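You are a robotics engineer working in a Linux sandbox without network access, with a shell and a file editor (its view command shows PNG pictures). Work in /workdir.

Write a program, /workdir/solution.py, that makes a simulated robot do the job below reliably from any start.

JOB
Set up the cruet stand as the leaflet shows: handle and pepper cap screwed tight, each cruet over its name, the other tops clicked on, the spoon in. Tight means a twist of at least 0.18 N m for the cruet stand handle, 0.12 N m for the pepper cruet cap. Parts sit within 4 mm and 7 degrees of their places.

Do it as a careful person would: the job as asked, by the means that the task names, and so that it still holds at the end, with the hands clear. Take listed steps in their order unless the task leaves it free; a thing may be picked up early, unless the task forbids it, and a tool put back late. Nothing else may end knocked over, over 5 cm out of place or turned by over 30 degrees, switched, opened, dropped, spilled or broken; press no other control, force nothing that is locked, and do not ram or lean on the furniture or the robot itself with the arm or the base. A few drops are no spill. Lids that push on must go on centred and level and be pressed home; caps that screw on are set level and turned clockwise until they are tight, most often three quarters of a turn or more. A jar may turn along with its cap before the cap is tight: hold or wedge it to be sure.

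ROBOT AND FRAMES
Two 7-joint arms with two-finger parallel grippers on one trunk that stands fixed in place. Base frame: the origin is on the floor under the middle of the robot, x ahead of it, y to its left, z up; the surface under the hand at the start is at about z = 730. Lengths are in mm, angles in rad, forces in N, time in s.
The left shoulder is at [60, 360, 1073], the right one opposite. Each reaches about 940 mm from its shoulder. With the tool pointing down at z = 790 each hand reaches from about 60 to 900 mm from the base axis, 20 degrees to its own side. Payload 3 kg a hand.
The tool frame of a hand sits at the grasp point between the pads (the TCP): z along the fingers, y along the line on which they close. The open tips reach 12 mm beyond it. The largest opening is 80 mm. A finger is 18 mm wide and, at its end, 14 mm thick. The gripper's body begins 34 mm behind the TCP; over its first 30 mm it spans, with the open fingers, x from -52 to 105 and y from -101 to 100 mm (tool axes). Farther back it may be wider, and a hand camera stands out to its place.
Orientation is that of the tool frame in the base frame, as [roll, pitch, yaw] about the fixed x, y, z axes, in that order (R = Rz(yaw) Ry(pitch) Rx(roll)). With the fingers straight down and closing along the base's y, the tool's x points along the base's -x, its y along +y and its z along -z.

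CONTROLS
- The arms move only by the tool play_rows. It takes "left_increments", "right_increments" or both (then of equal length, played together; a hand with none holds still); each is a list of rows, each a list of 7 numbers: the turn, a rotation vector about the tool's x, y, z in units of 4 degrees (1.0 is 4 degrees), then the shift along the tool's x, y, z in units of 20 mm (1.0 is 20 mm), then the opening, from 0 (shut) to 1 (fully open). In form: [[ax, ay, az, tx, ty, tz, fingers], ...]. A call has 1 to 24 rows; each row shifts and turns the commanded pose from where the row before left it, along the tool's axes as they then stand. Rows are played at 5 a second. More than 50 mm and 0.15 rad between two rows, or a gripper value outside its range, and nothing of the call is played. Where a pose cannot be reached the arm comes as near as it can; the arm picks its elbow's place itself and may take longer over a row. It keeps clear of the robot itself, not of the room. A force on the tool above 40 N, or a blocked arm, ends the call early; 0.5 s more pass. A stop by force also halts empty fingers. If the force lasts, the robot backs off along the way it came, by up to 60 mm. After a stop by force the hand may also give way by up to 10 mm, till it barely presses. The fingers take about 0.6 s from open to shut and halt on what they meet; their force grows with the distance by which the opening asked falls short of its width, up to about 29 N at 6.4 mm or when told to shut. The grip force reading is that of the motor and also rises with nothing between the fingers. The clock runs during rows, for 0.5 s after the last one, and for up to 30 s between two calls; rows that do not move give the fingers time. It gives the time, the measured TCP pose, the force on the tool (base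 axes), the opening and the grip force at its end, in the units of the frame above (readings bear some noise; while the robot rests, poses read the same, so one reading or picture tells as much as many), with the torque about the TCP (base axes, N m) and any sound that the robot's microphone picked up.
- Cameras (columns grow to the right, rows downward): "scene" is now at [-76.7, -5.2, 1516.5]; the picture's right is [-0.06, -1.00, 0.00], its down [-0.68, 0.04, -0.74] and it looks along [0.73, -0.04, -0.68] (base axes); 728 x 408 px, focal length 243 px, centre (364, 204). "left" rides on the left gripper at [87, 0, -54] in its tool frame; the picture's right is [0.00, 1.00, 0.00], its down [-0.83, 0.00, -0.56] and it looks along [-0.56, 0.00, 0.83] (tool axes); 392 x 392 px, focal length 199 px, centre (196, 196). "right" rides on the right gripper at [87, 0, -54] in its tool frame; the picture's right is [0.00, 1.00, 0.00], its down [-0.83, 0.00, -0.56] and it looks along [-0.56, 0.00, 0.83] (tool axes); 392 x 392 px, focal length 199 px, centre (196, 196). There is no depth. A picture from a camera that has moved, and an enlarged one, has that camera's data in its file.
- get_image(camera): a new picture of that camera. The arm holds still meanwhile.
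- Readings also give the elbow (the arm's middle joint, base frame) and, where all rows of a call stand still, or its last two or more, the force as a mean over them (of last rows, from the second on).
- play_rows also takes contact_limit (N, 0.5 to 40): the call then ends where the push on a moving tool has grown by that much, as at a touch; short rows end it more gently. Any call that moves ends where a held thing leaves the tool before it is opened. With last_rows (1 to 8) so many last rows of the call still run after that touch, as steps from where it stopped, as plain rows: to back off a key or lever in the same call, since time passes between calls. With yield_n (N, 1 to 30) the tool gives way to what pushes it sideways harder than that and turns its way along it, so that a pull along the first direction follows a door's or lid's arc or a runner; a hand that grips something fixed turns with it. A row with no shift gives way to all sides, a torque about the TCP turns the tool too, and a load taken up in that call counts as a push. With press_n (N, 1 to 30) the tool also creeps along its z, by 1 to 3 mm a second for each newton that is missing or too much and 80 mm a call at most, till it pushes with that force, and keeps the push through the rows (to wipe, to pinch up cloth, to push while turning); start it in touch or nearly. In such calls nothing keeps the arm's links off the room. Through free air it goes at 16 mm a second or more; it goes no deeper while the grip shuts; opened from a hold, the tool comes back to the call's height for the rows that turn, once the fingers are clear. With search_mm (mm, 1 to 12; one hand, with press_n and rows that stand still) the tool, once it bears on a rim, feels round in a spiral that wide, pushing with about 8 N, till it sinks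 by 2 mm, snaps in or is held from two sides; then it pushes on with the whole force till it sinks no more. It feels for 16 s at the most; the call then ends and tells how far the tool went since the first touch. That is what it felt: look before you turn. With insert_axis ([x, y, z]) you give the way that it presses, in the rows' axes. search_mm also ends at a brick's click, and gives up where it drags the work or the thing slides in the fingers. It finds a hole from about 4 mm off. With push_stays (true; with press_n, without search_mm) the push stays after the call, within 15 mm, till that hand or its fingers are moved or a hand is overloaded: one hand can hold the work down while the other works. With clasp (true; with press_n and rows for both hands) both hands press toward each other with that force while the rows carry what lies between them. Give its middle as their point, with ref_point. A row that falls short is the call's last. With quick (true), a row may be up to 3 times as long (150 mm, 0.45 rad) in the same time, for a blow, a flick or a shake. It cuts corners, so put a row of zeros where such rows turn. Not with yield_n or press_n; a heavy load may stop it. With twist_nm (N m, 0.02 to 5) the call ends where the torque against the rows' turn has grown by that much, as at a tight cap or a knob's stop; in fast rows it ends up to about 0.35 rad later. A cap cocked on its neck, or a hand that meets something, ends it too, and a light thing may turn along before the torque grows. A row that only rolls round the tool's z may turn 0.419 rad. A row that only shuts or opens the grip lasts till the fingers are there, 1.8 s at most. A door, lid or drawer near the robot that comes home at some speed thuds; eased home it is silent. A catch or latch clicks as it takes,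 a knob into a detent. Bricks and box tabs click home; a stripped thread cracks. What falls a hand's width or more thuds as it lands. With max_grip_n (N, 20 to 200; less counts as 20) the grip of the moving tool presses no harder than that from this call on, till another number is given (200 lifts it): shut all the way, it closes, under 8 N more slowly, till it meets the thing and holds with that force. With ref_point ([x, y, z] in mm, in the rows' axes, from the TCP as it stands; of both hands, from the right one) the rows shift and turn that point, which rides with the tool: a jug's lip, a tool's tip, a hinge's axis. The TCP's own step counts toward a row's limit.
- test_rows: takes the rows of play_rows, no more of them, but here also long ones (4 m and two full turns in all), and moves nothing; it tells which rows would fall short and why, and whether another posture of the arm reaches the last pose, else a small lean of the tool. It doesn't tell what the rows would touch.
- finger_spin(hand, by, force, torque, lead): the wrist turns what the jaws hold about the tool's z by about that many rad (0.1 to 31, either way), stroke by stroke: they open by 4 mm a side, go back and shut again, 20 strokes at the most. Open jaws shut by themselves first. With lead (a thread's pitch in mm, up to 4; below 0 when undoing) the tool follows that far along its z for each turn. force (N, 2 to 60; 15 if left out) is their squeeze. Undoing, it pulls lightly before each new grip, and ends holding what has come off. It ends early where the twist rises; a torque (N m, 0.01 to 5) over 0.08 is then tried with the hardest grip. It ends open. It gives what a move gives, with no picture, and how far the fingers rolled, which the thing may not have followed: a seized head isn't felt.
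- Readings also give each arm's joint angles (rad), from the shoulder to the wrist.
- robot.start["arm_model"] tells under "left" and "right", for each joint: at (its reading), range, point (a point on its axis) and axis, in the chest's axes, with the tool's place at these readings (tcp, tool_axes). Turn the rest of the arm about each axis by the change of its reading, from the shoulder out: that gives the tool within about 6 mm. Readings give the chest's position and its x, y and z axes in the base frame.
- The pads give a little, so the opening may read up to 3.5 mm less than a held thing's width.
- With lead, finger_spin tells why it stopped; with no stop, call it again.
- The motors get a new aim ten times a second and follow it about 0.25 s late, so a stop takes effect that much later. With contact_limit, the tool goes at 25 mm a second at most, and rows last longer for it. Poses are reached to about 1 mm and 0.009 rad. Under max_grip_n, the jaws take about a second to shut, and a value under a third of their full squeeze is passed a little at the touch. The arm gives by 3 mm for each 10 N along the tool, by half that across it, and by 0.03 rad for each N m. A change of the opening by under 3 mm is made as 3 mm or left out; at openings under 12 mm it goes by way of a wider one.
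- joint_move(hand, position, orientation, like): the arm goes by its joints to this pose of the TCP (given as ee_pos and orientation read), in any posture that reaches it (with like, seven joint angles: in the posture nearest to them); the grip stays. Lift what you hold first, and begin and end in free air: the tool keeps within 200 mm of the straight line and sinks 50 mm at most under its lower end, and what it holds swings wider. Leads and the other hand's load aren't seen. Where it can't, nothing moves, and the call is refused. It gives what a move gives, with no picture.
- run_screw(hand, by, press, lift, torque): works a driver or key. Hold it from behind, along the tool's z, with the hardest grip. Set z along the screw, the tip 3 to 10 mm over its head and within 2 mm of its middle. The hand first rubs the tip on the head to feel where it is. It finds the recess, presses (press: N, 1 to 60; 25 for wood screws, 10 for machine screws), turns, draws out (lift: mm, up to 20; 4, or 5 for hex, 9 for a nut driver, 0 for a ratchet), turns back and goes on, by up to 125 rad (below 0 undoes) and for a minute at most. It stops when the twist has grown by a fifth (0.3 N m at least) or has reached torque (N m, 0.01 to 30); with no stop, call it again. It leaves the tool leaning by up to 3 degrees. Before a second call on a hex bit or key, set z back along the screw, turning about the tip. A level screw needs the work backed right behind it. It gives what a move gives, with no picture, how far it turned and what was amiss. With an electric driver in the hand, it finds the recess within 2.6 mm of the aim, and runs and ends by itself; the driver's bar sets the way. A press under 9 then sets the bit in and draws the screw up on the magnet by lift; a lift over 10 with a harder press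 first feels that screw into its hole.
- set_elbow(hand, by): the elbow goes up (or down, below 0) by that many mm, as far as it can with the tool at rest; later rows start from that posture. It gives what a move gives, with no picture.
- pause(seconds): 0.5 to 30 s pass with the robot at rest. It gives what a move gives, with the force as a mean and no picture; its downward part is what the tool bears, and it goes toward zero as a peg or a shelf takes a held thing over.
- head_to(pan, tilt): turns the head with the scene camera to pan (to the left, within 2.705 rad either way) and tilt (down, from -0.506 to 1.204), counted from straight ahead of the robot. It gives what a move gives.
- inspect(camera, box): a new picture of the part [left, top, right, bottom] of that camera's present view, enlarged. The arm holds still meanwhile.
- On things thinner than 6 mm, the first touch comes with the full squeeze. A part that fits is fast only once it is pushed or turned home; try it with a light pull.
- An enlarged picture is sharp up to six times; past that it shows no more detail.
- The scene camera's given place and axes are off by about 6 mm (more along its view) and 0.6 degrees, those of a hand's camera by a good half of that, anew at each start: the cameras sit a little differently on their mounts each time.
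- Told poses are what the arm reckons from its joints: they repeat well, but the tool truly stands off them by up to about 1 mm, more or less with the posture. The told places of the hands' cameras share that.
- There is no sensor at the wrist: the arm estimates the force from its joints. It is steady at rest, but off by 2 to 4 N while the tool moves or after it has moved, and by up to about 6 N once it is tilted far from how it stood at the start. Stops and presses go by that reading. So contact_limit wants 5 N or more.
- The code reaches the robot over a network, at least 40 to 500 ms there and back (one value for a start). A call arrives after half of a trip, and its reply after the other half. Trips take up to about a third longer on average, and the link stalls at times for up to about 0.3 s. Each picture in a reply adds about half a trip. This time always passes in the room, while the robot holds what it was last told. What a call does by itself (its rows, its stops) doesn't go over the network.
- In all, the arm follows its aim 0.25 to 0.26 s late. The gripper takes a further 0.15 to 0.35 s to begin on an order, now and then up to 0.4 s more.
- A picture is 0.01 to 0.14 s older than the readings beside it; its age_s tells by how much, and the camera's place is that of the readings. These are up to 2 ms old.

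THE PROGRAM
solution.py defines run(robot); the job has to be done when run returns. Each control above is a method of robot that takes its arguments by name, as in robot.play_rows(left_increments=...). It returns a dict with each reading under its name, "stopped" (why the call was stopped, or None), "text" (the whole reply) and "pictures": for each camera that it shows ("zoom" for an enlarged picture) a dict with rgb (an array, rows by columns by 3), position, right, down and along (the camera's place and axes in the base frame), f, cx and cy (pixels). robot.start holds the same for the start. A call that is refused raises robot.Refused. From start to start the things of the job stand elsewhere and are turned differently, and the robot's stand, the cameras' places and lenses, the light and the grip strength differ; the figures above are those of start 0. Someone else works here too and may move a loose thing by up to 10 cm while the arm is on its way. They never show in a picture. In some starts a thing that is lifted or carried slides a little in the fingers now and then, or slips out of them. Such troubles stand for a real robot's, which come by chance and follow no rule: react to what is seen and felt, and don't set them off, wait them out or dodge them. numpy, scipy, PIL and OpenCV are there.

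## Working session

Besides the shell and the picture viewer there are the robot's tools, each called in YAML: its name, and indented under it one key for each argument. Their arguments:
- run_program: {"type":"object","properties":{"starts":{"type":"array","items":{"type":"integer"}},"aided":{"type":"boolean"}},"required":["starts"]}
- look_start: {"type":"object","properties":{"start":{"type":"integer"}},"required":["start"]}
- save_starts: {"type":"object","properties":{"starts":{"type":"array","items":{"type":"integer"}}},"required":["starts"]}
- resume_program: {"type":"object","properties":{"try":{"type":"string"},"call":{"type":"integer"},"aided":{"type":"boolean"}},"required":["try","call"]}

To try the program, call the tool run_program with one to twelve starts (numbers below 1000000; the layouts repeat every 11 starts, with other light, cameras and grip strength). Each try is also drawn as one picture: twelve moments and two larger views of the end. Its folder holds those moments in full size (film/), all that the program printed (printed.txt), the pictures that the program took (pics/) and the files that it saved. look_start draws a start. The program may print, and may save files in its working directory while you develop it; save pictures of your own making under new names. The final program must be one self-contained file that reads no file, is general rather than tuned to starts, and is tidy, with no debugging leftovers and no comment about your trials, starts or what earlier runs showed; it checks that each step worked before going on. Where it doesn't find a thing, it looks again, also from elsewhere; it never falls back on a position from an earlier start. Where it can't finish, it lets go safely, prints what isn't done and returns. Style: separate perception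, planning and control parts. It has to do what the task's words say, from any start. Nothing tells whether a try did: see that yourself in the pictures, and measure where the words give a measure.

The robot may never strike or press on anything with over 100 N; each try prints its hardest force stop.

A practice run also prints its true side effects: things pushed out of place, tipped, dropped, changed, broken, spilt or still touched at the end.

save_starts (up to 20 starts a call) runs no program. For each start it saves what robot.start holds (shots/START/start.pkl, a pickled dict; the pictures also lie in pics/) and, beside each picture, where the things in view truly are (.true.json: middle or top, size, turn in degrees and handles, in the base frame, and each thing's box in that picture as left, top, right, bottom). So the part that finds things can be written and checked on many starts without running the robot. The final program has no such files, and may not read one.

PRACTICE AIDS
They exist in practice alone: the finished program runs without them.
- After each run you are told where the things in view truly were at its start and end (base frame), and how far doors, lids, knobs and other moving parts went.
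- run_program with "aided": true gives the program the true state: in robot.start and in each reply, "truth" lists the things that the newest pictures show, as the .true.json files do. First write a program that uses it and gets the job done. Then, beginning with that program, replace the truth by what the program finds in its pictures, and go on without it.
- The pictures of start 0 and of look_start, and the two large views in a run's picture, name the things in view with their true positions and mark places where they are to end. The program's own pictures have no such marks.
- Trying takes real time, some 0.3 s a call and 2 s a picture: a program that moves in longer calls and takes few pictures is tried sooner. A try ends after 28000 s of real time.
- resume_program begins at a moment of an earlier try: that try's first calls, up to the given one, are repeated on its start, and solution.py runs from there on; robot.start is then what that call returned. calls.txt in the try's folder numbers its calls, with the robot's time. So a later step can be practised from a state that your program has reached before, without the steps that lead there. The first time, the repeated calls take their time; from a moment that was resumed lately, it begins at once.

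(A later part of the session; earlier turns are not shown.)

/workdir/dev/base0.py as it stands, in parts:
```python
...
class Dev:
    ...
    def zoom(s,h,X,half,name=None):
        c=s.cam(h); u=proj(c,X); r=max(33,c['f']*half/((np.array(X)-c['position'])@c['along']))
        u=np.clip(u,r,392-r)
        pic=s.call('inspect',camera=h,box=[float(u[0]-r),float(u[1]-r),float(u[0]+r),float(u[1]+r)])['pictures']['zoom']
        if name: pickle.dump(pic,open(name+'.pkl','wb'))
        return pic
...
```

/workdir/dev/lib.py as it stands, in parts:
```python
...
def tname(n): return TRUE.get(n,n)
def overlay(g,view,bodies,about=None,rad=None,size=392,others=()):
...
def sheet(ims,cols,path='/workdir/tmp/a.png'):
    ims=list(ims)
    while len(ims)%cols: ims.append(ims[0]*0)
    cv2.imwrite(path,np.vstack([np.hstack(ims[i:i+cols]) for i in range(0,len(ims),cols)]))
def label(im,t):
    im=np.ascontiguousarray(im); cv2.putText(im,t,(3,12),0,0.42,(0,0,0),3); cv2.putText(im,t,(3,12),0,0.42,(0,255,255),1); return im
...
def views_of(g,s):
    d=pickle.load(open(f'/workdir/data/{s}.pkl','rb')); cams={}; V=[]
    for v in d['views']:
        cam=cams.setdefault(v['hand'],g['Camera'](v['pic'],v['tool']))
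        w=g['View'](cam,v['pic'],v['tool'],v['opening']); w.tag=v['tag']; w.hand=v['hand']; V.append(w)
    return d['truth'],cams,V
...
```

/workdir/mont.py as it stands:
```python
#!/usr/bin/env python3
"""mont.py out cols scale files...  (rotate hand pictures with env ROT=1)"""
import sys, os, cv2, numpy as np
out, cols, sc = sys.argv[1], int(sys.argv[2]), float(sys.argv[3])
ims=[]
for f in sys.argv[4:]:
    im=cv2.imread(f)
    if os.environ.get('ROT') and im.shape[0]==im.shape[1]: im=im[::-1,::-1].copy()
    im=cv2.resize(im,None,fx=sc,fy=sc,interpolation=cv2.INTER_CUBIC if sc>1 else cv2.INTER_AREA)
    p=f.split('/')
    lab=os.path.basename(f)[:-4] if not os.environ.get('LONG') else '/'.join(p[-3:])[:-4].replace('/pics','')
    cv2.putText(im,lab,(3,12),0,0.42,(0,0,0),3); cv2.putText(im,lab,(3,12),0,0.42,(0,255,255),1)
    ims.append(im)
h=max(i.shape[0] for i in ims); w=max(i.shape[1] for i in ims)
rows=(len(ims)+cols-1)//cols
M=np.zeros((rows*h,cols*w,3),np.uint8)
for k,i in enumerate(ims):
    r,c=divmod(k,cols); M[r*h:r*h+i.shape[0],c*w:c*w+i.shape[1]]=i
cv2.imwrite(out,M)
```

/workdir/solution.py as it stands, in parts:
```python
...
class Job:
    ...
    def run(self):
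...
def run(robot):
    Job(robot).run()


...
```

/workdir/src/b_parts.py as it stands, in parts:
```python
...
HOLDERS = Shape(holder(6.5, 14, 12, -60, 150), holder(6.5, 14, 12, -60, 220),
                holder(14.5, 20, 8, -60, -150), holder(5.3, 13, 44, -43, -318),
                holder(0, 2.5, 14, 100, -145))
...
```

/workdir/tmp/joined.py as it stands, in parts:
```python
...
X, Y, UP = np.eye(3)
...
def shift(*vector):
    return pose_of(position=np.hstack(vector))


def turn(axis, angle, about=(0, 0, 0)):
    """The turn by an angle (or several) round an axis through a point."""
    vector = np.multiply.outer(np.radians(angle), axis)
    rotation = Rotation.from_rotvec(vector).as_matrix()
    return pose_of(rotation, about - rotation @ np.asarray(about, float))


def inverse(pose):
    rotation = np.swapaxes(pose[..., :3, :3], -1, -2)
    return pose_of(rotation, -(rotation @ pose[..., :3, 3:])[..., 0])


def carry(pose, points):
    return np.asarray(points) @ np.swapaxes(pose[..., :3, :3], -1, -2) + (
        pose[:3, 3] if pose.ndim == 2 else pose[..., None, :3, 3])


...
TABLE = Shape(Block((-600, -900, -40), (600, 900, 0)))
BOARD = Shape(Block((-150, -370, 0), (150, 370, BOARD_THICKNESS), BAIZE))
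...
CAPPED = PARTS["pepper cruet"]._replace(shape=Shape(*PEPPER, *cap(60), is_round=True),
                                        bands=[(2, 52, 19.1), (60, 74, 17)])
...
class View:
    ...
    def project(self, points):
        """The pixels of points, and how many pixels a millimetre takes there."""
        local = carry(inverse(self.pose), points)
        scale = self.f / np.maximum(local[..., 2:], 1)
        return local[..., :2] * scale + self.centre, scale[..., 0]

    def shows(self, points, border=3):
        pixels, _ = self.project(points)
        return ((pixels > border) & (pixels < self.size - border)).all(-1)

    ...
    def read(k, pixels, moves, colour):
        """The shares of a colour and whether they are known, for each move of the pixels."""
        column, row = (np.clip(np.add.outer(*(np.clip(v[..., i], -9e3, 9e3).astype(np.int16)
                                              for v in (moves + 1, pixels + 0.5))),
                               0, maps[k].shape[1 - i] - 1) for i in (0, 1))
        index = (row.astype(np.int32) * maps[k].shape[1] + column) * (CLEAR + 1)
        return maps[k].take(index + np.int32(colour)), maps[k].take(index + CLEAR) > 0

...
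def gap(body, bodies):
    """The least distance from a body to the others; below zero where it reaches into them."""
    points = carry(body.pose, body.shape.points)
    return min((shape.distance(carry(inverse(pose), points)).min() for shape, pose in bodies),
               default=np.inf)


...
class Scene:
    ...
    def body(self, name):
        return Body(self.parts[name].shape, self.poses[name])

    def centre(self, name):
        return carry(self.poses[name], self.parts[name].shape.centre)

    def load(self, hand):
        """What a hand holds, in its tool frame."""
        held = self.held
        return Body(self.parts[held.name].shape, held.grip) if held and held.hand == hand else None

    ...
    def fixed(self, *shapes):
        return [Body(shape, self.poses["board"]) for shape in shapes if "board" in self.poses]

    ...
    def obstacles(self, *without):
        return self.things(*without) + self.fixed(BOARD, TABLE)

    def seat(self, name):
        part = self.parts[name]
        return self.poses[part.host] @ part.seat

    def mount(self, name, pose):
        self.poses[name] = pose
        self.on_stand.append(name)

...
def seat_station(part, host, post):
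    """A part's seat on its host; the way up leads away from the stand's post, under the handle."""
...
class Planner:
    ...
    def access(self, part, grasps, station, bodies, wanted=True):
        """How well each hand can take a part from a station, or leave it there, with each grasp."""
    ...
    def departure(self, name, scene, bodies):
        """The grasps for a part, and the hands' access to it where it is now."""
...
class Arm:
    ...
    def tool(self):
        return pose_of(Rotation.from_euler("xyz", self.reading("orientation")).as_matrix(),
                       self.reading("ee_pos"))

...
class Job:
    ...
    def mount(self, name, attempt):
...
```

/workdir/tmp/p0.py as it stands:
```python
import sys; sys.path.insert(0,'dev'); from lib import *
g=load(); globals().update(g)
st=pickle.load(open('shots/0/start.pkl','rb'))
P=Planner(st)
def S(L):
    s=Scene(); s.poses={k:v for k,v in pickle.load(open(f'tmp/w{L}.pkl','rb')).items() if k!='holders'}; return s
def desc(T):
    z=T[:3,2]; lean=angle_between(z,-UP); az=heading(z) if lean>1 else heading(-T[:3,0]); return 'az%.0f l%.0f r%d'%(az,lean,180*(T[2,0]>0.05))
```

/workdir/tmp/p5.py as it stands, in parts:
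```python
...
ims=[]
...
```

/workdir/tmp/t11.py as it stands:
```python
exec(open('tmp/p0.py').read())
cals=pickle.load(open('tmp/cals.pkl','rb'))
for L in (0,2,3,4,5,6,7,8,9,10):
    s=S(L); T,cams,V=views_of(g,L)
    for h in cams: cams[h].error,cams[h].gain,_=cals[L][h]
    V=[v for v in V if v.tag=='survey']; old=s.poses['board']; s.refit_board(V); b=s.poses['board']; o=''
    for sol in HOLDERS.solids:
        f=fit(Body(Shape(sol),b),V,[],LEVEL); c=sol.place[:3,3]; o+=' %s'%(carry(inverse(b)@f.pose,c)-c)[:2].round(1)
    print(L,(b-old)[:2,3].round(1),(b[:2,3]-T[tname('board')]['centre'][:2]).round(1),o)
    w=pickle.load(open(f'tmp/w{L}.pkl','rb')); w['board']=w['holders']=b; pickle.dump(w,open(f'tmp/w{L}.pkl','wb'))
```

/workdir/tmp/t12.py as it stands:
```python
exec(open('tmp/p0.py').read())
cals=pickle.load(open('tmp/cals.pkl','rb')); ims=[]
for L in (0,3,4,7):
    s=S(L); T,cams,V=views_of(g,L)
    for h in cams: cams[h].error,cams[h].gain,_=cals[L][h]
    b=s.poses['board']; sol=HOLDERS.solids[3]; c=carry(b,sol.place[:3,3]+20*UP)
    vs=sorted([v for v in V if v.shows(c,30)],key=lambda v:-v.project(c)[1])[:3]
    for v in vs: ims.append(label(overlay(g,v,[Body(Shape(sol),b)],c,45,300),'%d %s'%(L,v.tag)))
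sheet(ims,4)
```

View /workdir/tmp/a.png

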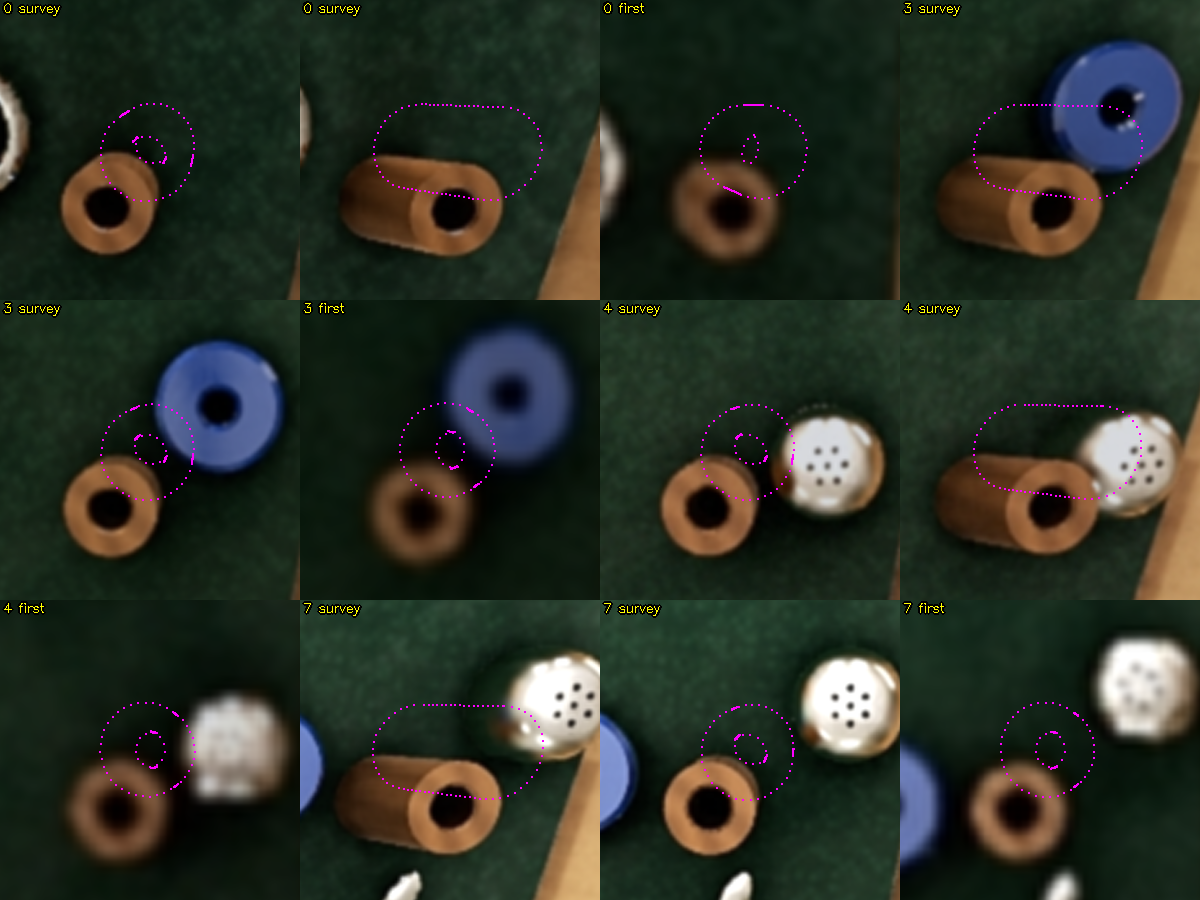

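```bash
cd /workdir && export OMP_NUM_THREADS=1 OPENBLAS_NUM_THREADS=1 && sed -i 's/holder(5.3, 13, 44, -43, -318)/holder(6, 13, 44, -60, -310)/' src/b_parts.py && python tmp/t11.py; python tmp/t12.py
```

```text
0 [0. 0.] [0.5 0.5]  [0.1 0.3] [-0.1  0.4] [-0.1 -0.2] [-0.1 -0.3] [ 0.4 -0.1]
2 [0. 0.] [-0.   0.3]  [-0.7  0.9] [-0.5  1.1] [-0.1 -0.8] [-0.2 -0.9] [ 0.3 -1. ]
3 [0. 0.] [0.7 0. ]  [-0.2  0.2] [-0.2  0.8] [-0.3 -0.6] [-0.2 -0.7] [ 0.2 -0.4]
4 [-0. -0.] [ 0.4 -0.6]  [-0.4 -0.6] [-0.2 -0.2] [-0.2  0.1] [0.  0.1] [0.4 0.7]
5 [-0.  0.] [-0.8  0.3]  [-0.5  1.5] [-0.3  1.9] [-0.2 -1. ] [-0.2 -1. ] [ 0.4 -1.1]
6 [-0.  0.] [-0.1 -0.5]  [-0.3  0. ] [-0.1  0.4] [ 0.1 -0.1] [-0.1 -0.1] [ 0.7 -0.3]
7 [0. 0.] [ 0.1 -0.6]  [-0.1 -0.3] [-0.2  0. ] [-0.  -0.2] [ 0.  -0.4] [0.3 0.1]
8 [-0. -0.] [ 0.4 -0.6]  [-0.1 -0.1] [-0.2  0.2] [-0.2 -0.1] [-0.1 -0.4] [ 0.1 -0.2]
9 [0. 0.] [-0.1 -0.1]  [ 0.1 -0.2] [ 0.1 -0.1] [-0.2  0.6] [ 0.3 -0.2] [0.2 0.8]
10 [ 0. -0.] [-0.1  0.3]  [-0.5 -0.5] [-0.3  0. ] [0.2 0.4] [ 0.3 -0.1] [1.7 0.2]
```

View /workdir/tmp/a.png

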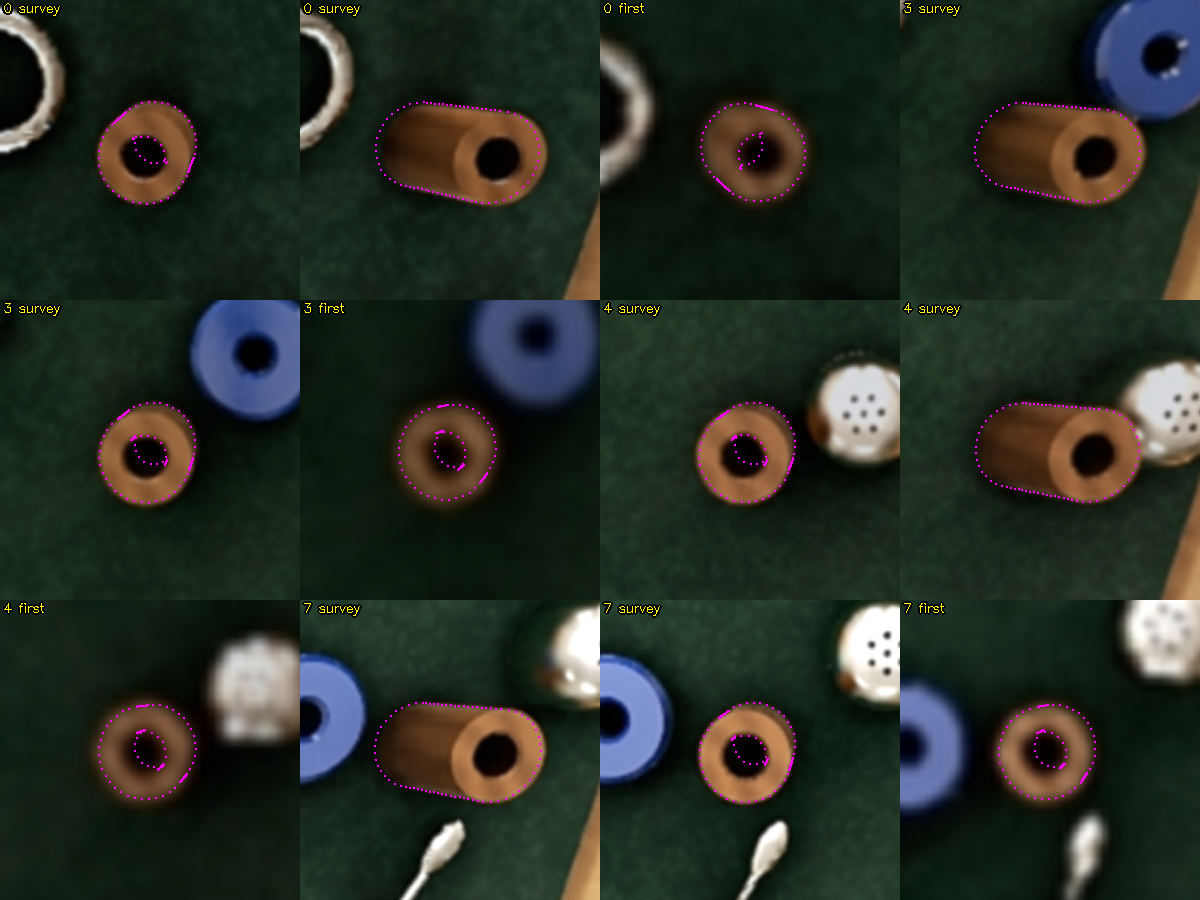

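```bash
cd /workdir && export OMP_NUM_THREADS=1 OPENBLAS_NUM_THREADS=1 && sed -n '/layout 7/,/layout 8/p' tmp/o2.txt; sed -n '/layout 3/,/layout 4/p' tmp/o1.txt; cat tmp/p5.py; cat > tmp/t13.py <<'E'
exec(open('tmp/p0.py').read())
cals=pickle.load(open('tmp/cals.pkl','rb')); ims=[]
for L,n in ((3,'handle'),(7,'mustard cruet')):
    s=S(L); T,cams,V=views_of(g,L)
    for h in cams: cams[h].error,cams[h].gain,_=cals[L][h]
    c=s.centre(n); print(n,c,carry(inverse(s.poses['board']),c),s.poses[n][:3,2],T[tname(n)], carry(inverse(s.poses['board']),s.poses['leaflet'][:3,3]), s.centre('base'))
    vs=sorted([v for v in V if v.shows(c,30)],key=lambda v:-v.project(c)[1])[:3]
    for v in vs: ims.append(label(overlay(g,v,[s.body(n),s.body('leaflet')],c,130,400),'%d %s'%(L,v.tag)))
sheet(ims,3)
E
python tmp/t13.py
```

```text
layout 7
   vinegar stopper l h22 az-9 l30 r180 -> az90 l1 r0 SPOT [635. 371.] t91 [3. 9.] 1s
   --
   frame r h25 az-5 l20 r180 -> az-0 l20 r180  [12.  9.] 0s
   handle l h44 az-3 l22 r0 -> az35 l70 r180  [ 4. 12.] 0s
   oil cruet l h82 az-60 l50 r180 -> az-105 l50 r180  [12.  8.] 2s
   vinegar cruet l h82 az75 l50 r180 -> az45 l50 r180  [12. 12.] 2s
   pepper cruet l h69 az0 l40 r180 -> az-30 l40 r180 SPOT [ 775. -171.] t0 [12. 12.] 9s
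   pepper cruet r h74 az90 l60 r180 -> az90 l60 r180  [12.  5.] 3s
   mustard cruet NO PLAN 4s
   oil stopper l h30 az29 l32 r0 -> az-90 l50 r180  [8. 7.] 1s
   vinegar stopper l h28 az90 l1 r0 -> az15 l90 r180  [11.  7.] 2s
   mustard lid r h18 az-60 l50 r180 -> az-15 l50 r180  [3. 4.] 2s
   spoon r h55 az-18 l5 r0 -> az-0 l90 r180  [5. 4.] 3s
layout 8
layout 3
   --
   frame r h25 az-17 l10 r180 -> az0 l10 r180  [12.  9.] 0s
   handle NO PLAN 2s
   oil cruet l h82 az-60 l50 r180 -> az-105 l50 r180  [12.  8.] 2s
   vinegar cruet l h84 az75 l50 r180 -> az30 l50 r180  [12. 12.] 2s
   pepper cruet l h70 az30 l10 r180 -> az-45 l10 r180 SPOT [ 636. -200.] t0 [12. 12.] 10s
   pepper cruet r h74 az105 l60 r180 -> az90 l60 r180  [12.  5.] 3s
   mustard cruet l h60 az-30 l60 r180 -> az-60 l60 r180  [12.  4.] 2s
   oil stopper l h32 az-84 l22 r0 -> az-105 l60 r180  [7. 8.] 2s
   vinegar stopper l h22 az-121 l1 r0 -> az4 l15 r180 SPOT [ 636. -179.] t91 [6. 7.] 3s
   vinegar stopper r h28 az90 l1 r0 -> az60 l90 r180  [11.  7.] 2s
   mustard lid r h18 az121 l50 r180 -> az-45 l50 r180  [6. 4.] 2s
   spoon r h58 az-153 l5 r180 -> az-15 l100 r180  [5. 4.] 4s
layout 4
exec(open('tmp/p0.py').read())
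ims=[]
for L,n in ((2,'spoon'),(5,'spoon'),(8,'spoon'),(8,'vinegar stopper'),(3,'vinegar stopper'),(3,'handle')):
    s=S(L); B=s.body(n)
    near=sorted([(round(gap(B,[s.body(o)]),1),o) for o in s.poses if o not in (n,'board')]+[(round(gap(B,s.fixed(HOLDERS)),1),'holders')])[:2]
    G,src=P.departure(n,s,s.obstacles(n)); G,src0=P.departure(n,s,s.fixed(BOARD,TABLE))
    print(L,n,s.centre(n).round(),'tilt %.0f az %.0f'%(angle_between(B.pose[:3,2],UP),heading(B.pose[:3,2])),[(float(a),b) for a,b in near],[int(np.isfinite(a.cost).sum()) for a in (*src.values(),*src0.values())])
    T,cams,V=views_of(g,L); cals=pickle.load(open('tmp/cals.pkl','rb'))
    for h in cams: cams[h].error,cams[h].gain,_=cals[L][h]
    v=max([v for v in V if v.tag=='survey' and v.shows(s.centre(n),20)],key=lambda v:v.project(s.centre(n))[1])
    ims.append(label(overlay(g,v,[B],s.centre(n),70,300),f'{L} {n}'))
sheet(ims,3)
handle [ 901.09 -159.2   746.53] [ 155.19 -199.36   16.8 ] [ 0.7   0.68 -0.21] {'name': 'cruet stand handle', 'centre': [901.0, -158.0, 745.0], 'size': [48.0, 18.0, 115.0], 'yaw': 133.0, 'tilt': 102, 'foot_top_z': [722.0, 768.0]} [327.22 -60.32   0.  ] [745.51  39.83 781.73]
mustard cruet [890.85  95.03 772.82] [145.73  55.68  44.  ] [0. 0. 1.] {'name': 'mustard cruet', 'centre': [890.0, 96.0, 774.0], 'size': [38.0, 38.0, 64.0], 'yaw': -70.0, 'tilt': 0, 'foot_top_z': [742.0, 806.0]} [334.93 -57.25   0.  ] [745.17  39.66 780.82]
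```

View /workdir/tmp/a.png

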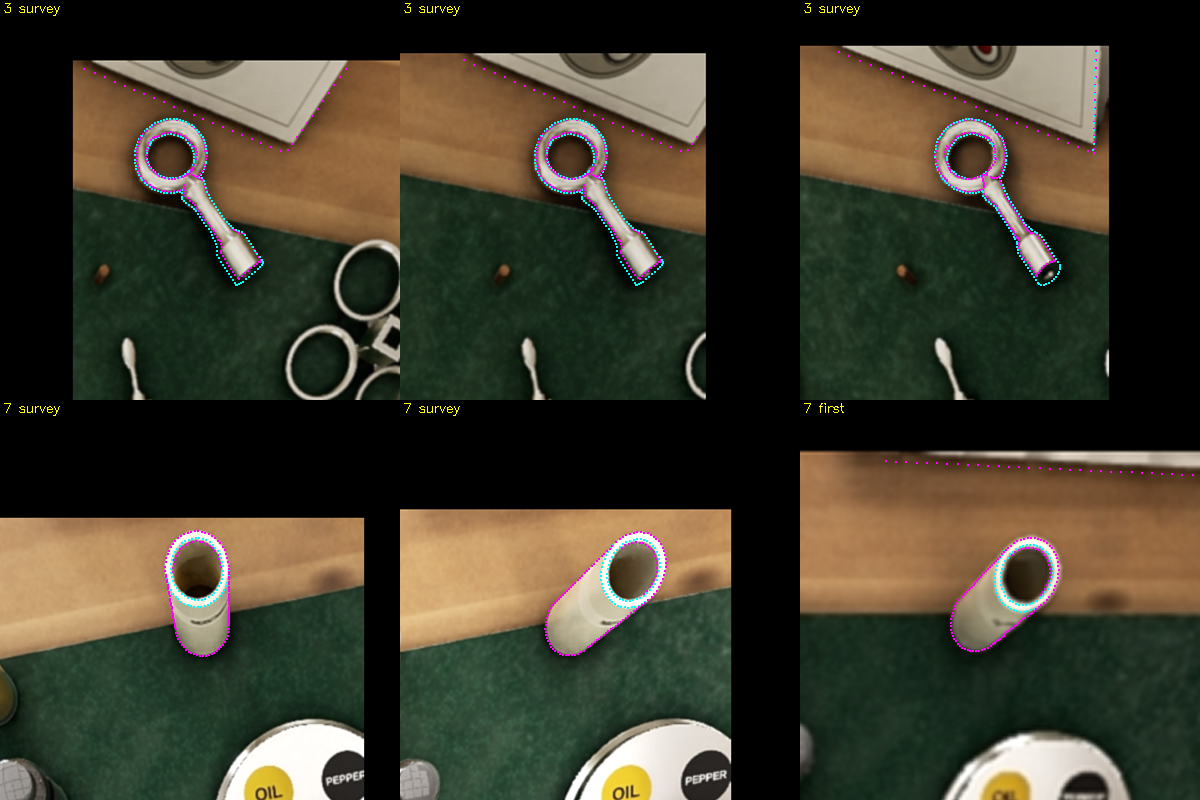

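```bash
cd /workdir && export OMP_NUM_THREADS=1 OPENBLAS_NUM_THREADS=1 && cat > tmp/t14.py <<'E'
exec(open('tmp/p0.py').read())
def acc(s,n,src,G):
    for h,a in src.items():
        c=(G.cost[:,None]+a.cost); idx=np.argsort(c,None)[:4]
        print('  ',h,int(np.isfinite(c).sum()),[(round(float(c.flat[i]),1),desc(a.tool.reshape(-1,4,4)[i]),int(G.tool[i//c.shape[1]][2,3])) for i in idx if np.isfinite(c.flat[i])])
s=S(3); n='handle'; s.mount('frame',s.seat('frame'))
for ob,t in ((s.obstacles(n),'all'),(s.obstacles(n,'leaflet'),'no leaflet'),(s.fixed(BOARD,TABLE),'ground')):
    G,src=P.departure(n,s,ob); print(t); acc(s,n,src,G)
print(gap(s.body(n),s.fixed(BOARD)),gap(s.body(n),s.fixed(TABLE)),gap(s.body(n),[s.body('leaflet')]))
s=S(7); n='mustard cruet'
for k in ('frame','handle','oil cruet','vinegar cruet','pepper cruet'): s.mount(k,s.seat(k))
s.parts['pepper cruet']=CAPPED; del s.poses['pepper cap']
for ang in (125,90):
  s.poses['handle']=s.poses['base']@shift(0,0,68)@turn(UP,ang)
  G,src=P.departure(n,s,s.obstacles(n)); acc(s,n,src,G)
  stn=seat_station(s.parts[n],s.poses['base'],s.centre('base')); print('target'); acc(s,n,P.access(s.parts[n],G,stn,s.obstacles(n)),G)
E
python tmp/t14.py
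```

```text
all
   left 0 []
   right 10 [(2.1, 'az50 l48 r180', 6), (2.5, 'az57 l29 r0', 9), (2.6, 'az57 l29 r0', 5), (2.6, 'az50 l48 r180', 3)]
no leaflet
   left 0 []
   right 10 [(2.1, 'az50 l48 r180', 6), (2.5, 'az57 l29 r0', 9), (2.6, 'az57 l29 r0', 5), (2.6, 'az50 l48 r180', 3)]
ground
   left 0 []
   right 10 [(2.1, 'az50 l48 r180', 6), (2.5, 'az57 l29 r0', 9), (2.6, 'az57 l29 r0', 5), (2.6, 'az50 l48 r180', 3)]
1.241733768983031 0.9636754190430565 9.771283972600244
   left 6 [(1.8, 'az-30 l30 r180', 62), (1.8, 'az-30 l30 r180', 58), (2.3, 'az-30 l30 r0', 62), (2.3, 'az-30 l30 r0', 58)]
   right 0 []
target
   left 23 [(1.6, 'az-45 l90 r180', 56), (1.6, 'az-45 l60 r180', 57), (1.6, 'az-45 l60 r180', 59), (1.6, 'az-60 l60 r180', 59)]
   right 18 [(1.6, 'az-30 l60 r180', 59), (1.7, 'az-30 l70 r180', 58), (1.7, 'az-30 l60 r180', 57), (1.7, 'az-30 l70 r180', 57)]
   left 0 []
   right 0 []
target
   left 25 [(1.6, 'az-45 l90 r180', 56), (1.6, 'az-45 l60 r180', 57), (1.6, 'az-45 l60 r180', 59), (1.6, 'az-60 l60 r180', 59)]
   right 19 [(1.6, 'az-30 l60 r180', 59), (1.7, 'az-30 l70 r180', 58), (1.7, 'az-30 l60 r180', 57), (1.7, 'az-30 l70 r180', 57)]
```

```bash
cd /workdir && ls runs; ls runs/00[1-4]*/ runs/00[1-3]*/pics | head -80
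```

```text
002_start1
003_start0
004_start0
004_start1
004_start10
004_start2
004_start3
004_start4
004_start5
004_start6
004_start7
004_start8
004_start9
005_start0
006_start0
007_start0
008_start0
009_start0
010_start0
011_start0
012_start0
013_start0
014_start0
015_start0
016_start0
017_start0
018_start0
019_start0
020_start0
021_start0
022_start22
023_start23
023_start24
023_start25
023_start26
023_start27
023_start28
023_start29
023_start30
023_start31
023_start32
024_start0
025_start0
026_start0
runs/002_start1/:
pics

runs/002_start1/pics:
000_left.json
000_left.png
000_right.json
000_right.png
000_scene.json
000_scene.png

runs/003_start0/:
calls.txt
film
film.png
pics
printed.txt
solution.py

runs/003_start0/pics:
000_left.json
000_left.png
000_right.json
000_right.png
000_scene.json
000_scene.png
001_zoom.json
001_zoom.png
002_zoom.json
002_zoom.png
003_zoom.json
003_zoom.png
004_zoom.json
004_zoom.png
005_zoom.json
005_zoom.png

runs/004_start0/:
calls.txt
film
film.png
pics
printed.txt
solution.py

runs/004_start1/:
calls.txt
film
film.png
pics
printed.txt
solution.py

runs/004_start10/:
calls.txt
film
film.png
pics
printed.txt
solution.py

runs/004_start2/:
calls.txt
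film
film.png
pics
printed.txt
solution.py

runs/004_start3/:
calls.txt
film
film.png
pics
printed.txt
solution.py

runs/004_start4/:
calls.txt
film
```

```bash
cd /workdir && python mont.py tmp/a.png 5 0.6 runs/003_start0/pics/00[1-5]_zoom.png; python -c "
from PIL import Image
import glob
for f in sorted(glob.glob('runs/003_start0/pics/*zoom.png')): print(f,Image.open(f).size)"
```

```text
runs/003_start0/pics/001_zoom.png (728, 408)
runs/003_start0/pics/002_zoom.png (728, 408)
runs/003_start0/pics/003_zoom.png (392, 392)
runs/003_start0/pics/004_zoom.png (392, 392)
runs/003_start0/pics/005_zoom.png (392, 392)
```

View /workdir/tmp/a.png

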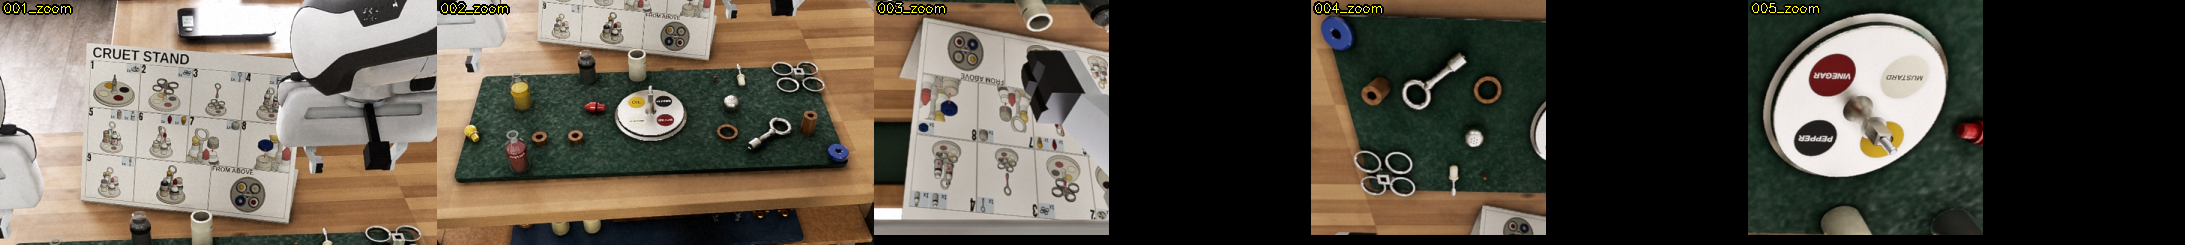

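```bash
cd /workdir && for r in runs/01[0-9]* runs/02[01]*; do echo "== $r $(wc -l < $r/printed.txt) lines"; done; python - <<'E'
import glob,re
for r in sorted(glob.glob('/workdir/runs/01[4-9]*')+glob.glob('/workdir/runs/02[01]*')):
    s=open(r+'/solution.py').read(); i=s.rfind('def run(')
    print('=====',r); print(s[i:][:1100])
E
```

```text
== runs/010_start0 0 lines
== runs/011_start0 0 lines
== runs/012_start0 0 lines
== runs/013_start0 0 lines
== runs/014_start0 16 lines
== runs/015_start0 0 lines
== runs/016_start0 0 lines
== runs/017_start0 0 lines
== runs/018_start0 0 lines
== runs/019_start0 0 lines
== runs/020_start0 0 lines
== runs/021_start0 0 lines
===== /workdir/runs/014_start0
def run(robot):
    d=X(robot); h='right'
    S=np.array([741.3,-45.0,741.7]); T=S+rz(-2)@[28.28,-28.28,14]
    P=np.array([630,-110,741.7]); R=tool(45,65,180)
    d.jaws(h,50); go(d,h,P+[0,0,64]-R[:,2]*60,R); d.move(h,P+[0,0,64]-R[:,2]*3,v=12,contact_limit=8); d.jaws(h,0); d.rel(h,[0,0,70],v=20)
    d.see(h,d.pose(h)[0],45,'p1'); d.move(h,[700,-160,900],tool(90,65,180)); R=tool(90,65,180)
    d.move(h,T+[0,0,64+48]-R[:,2]*3,v=20); d.see(h,T+[0,0,60],55,'p2')
    d.move(h,T+[0,0,64-2]-R[:,2]*3,v=5,contact_limit=6); d.st(h,'down'); d.note(T+[0,0,64]-R[:,2]*3)
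    d.jaws(h,40); d.rel(h,-R[:,2]*50); tr(d); d.rel(h,[0,-30,80])
    C=np.array([753.4,-215.4,741.7]); R=tool(70,42,180)
    d.jaws(h,52); go(d,h,C+[0,0,16]-R[:,2]*60,R); d.move(h,C+[0,0,13]-R[:,2]*4.5,v=12,contact_limit=8); d.jaws(h,0); d.rel(h,[0,0,110],v=20)
    d.see(h,d.pose(h)[0],35,'c1'); R=tool(100,42,180); G=T+[0,0,13]-R[:,2]*4.5
    d.move(h,G+[0,-40,80],R); d.move(h,G+[0,0,76],v=15); d.see(h,T+[0,0,70],40,'c2')
    d.move(h,G+[0,0,54],v=2,contact_limit=6); d.st(h,'down'); d.note('cap bottom',d.pose(h)[0]-G); tr(d)
   
===== /workdir/runs/015_start0
def run(robot):
    d=X(robot); h='right'
    S=np.array([741.3,-45.0,741.7]); T=S+rz(-2)@[28.28,-28.28,14]
    P=np.array([630,-110,741.7]); R=tool(45,65,180)
    d.see(h,d.pose(h)[0],45,'p1'); d.move(h,[700,-160,900],tool(90,65,180)); R=tool(90,65,180)
    d.move(h,T+[0,0,64+48]-R[:,2]*3,v=20); d.see(h,T+[0,0,60],55,'p2')
    d.move(h,T+[0,0,64-2]-R[:,2]*3,v=5,contact_limit=6); d.st(h,'down'); d.note(T+[0,0,64]-R[:,2]*3)
    d.jaws(h,40); d.rel(h,-R[:,2]*50); tr(d); d.rel(h,[0,-30,80])
    C=np.array([753.4,-215.4,741.7]); R=tool(70,42,180)
    d.jaws(h,52); go(d,h,C+[0,0,16]-R[:,2]*60,R); d.move(h,C+[0,0,13]-R[:,2]*4.5,v=12,contact_limit=8); d.jaws(h,0); d.rel(h,[0,0,110],v=20)
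    d.see(h,d.pose(h)[0],35,'c1'); R=tool(100,42,180); G=T+[0,0,13]-R[:,2]*4.5
    d.move(h,G+[0,-40,80],R); d.move(h,G+[0,0,76],v=15); d.see(h,T+[0,0,70],40,'c2')
    d.move(h,G+[0,0,54],v=2,contact_limit=6); d.st(h,'down'); d.note('cap bottom',d.pose(h)[0]-G); tr(d)
    d.jaws(h,42); d.see(h,T+[0,0,70],40,'c3'); tr(d)

===== /workdir/runs/016_start0
def run(robot):
    d=X(robot); h='right'; d.grip[h]=46/80
    T=np.array([769.1,-74.1,755.7]); R=tool(110,60,180); G=T+[0,0,66+10]-R[:,2]*6
    d.move(h,G,R,v=5,w=0.08)
    ax=[float(x) for x in R.T@[0,0,-1]]
    for k in range(16):
        d.jaws(h,0); d.press(h,10,n=3)
        r=d.arc(h,T,-32,step=4,press_n=10,insert_axis=ax,twist_nm=0.25)
        d.jaws(h,44)
        if k%2==0 or r['stopped']: tr(d)
        if r['stopped']: break
        z=d.pose(h)[0][2]; G[2]=min(G[2],z+0.5); R2=rz(-32)@R; d.cmd[h]=None
        d.move(h,T+rz(-32)@(G-T),R2,v=10); d.arc(h,T,32,step=7)

===== /workdir/runs/017_start0
def run(robot):
    d=X(robot); h='right'; d.grip[h]=46/80
    T=np.array([769.1,-74.1,755.7]); R=tool(110,60,180); G=T+[0,0,66+10]-R[:,2]*6
    d.move(h,G,R,v=5,w=0.08)
    ax=[float(x) for x in R.T@[0,0,-1]]
    for k in range(26):
        d.jaws(h,0)
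        r=d.arc(h,T,-32,step=4,press_n=10,insert_axis=ax,twist_nm=0.3)
        if k==0: d.note(r['text'])
        d.jaws(h,44)
        if k%2==0 or r['stopped']: tr(d)
        if r['stopped']: break
        d.rel(h,[0,0,9]); d.cmd[h]=None; G[2]-=0.1
        d.move(h,G,R,w=0.13)

===== /workdir/runs/018_start0
def run(robot):
    d=X(robot); h='right'; d.grip[h]=44/80
    T=np.array([769.1,-74.1,755.7]); R=tool(105,60,180); G=T+[0,0,60+10]-R[:,2]*4
    d.cmd[h]=None; d.move(h,G,R,v=5,w=0.08); tr(d)
    for f,side in ((10,0),(20,0),(28,0),(20,0.3),(25,0.4)):
        d.note('--- press',f,side)
        ax=[float(x) for x in R.T@unit([0,side,-1])]
        d.jaws(h,0); d.call('pause',seconds=1); d.st(h,'gripped')
        d.call('play_rows',right_increments=[[0,0,0,0,0,0,0]]*5,press_n=f,insert_axis=ax,push_stays=True); d.cmd[h]=None; d.call('pause',seconds=1); d.st(h,'pressed')
        for i in range(2):
            r=d.arc(h,T,-10,step=1.5,press_n=f,insert_axis=ax,push_stays=True); d.call('pause',seconds=1); d.st(h,'rest')
        d.jaws(h,44); d.call('pause',seconds=1); d.st(h,'open')
        tr(d)
        d.rel(h,[0,0,20]); d.cmd[h]=None
        d.move(h,G,R,w=0.13,v=10)

===== /workdir/runs/019_start0
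def run(robot):
    d=X(robot); h='right'
    C=np.array([753.4,-215.4,741.7]); P=np.array([630,-110,741.7]); R=tool(45,0)
    d.jaws(h,52); go(d,h,C+[0,0,60],R); d.move(h,C+[0,0,14],v=12,contact_limit=8); d.jaws(h,0); d.rel(h,[0,0,110],v=20)
    d.move(h,P+[0,0,14+78]); d.move(h,P+[0,0,14+62],v=2,contact_limit=6); d.st(h,'down'); d.jaws(h,44); d.cmd[h]=None
    d.move(h,P+[0,0,66+9],tool(-20,0)); d.jaws(h,0); tr(d)
    for k in range(5):
        d.press(h,10,n=3)
        r=d.arc(h,P,-110,step=10,press_n=10,twist_nm=0.3); d.jaws(h,44); tr(d); d.rel(h,[0,0,10]); d.cmd[h]=None
        d.move(h,P+[0,0,74-1.2*k],tool(-20,0)); d.jaws(h,0)
    for f in (10,15,20,25,25):
        d.note('--- press',f)
        d.call('pause',seconds=1); d.st(h,'gripped')
        d.press(h,f,n=5,push_stays=True); d.call('pause',seconds=1); d.st(h,'pressed')
        for i in range(3):
            r=d.arc(h,P,-8,step=1.5,press_n=f,push_stays=True); d.call('pause',seconds=1); d.st(h,'rest')
        d.press(h,1,n=8); d.call('pause',seconds=1); d.st(h,'eased')
        d.jaws(h,44); d.call('pause',seconds=1); d.st(h
===== /workdir/runs/020_start0
def run(robot):
    d=X(robot); h='right'; L='left'
    d.rel(h,[0,0,30],v=10); tr(d); d.move(h,[600,-60,1010],tool(60,0)); t=tr(d)
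    c=np.array(t['pepper cruet']['centre']); G=np.array([*d.pose(h)[0][:2],c[2]-35+18]); R=tool(-75,105,0)
    d.jaws(L,70); K=Kin(robot.start,L) if 'arm_model' in robot.start else None
    d.jmove(L,G-R[:,2]*150+[0,0,40],R,like=[0.05,0.62,0.4,2.05,2.15,1.4,-2.9]); d.move(L,G-R[:,2]*70); d.see(L,G+[0,0,20],70,'a')
    d.move(L,G-R[:,2]*3,v=12,contact_limit=8); d.st(L,'before'); d.jaws(L,0); d.st(h,'right'); tr(d); d.see(L,G+[0,0,20],70,'b')
    for k in range(3):
        d.call('pause',seconds=1); d.st(L,'L'); d.st(h,'R')
        r=d.call('finger_spin',hand=h,by=9.0,force=25,torque=0.22,lead=4.0); d.note(r['stopped']); d.st(L,'L'); d.st(h,'R'); tr(d)
    d.call('get_image',camera='scene')

===== /workdir/runs/021_start0
def run(robot):
    d=X(robot); h='right'; L='left'; d.grip[L]=0
    def rd(tag):
        r=d.call('pause',seconds=1); p,R=d.pose(h); d.note(tag,'az',np.degrees(np.arctan2(-R[0,1],R[1,1])).round(1),'R',r['right_moment'],'L',r['left_moment'],tr(d))
    rd('open'); d.jaws(h,0); rd('shut')
    for k in range(4):
        for i in range(3):
            d.arc(h,d.aim(h)[0],-3,step=1.5); rd('step')
        d.jaws(h,44); rd('open'); d.jaws(h,0)
```

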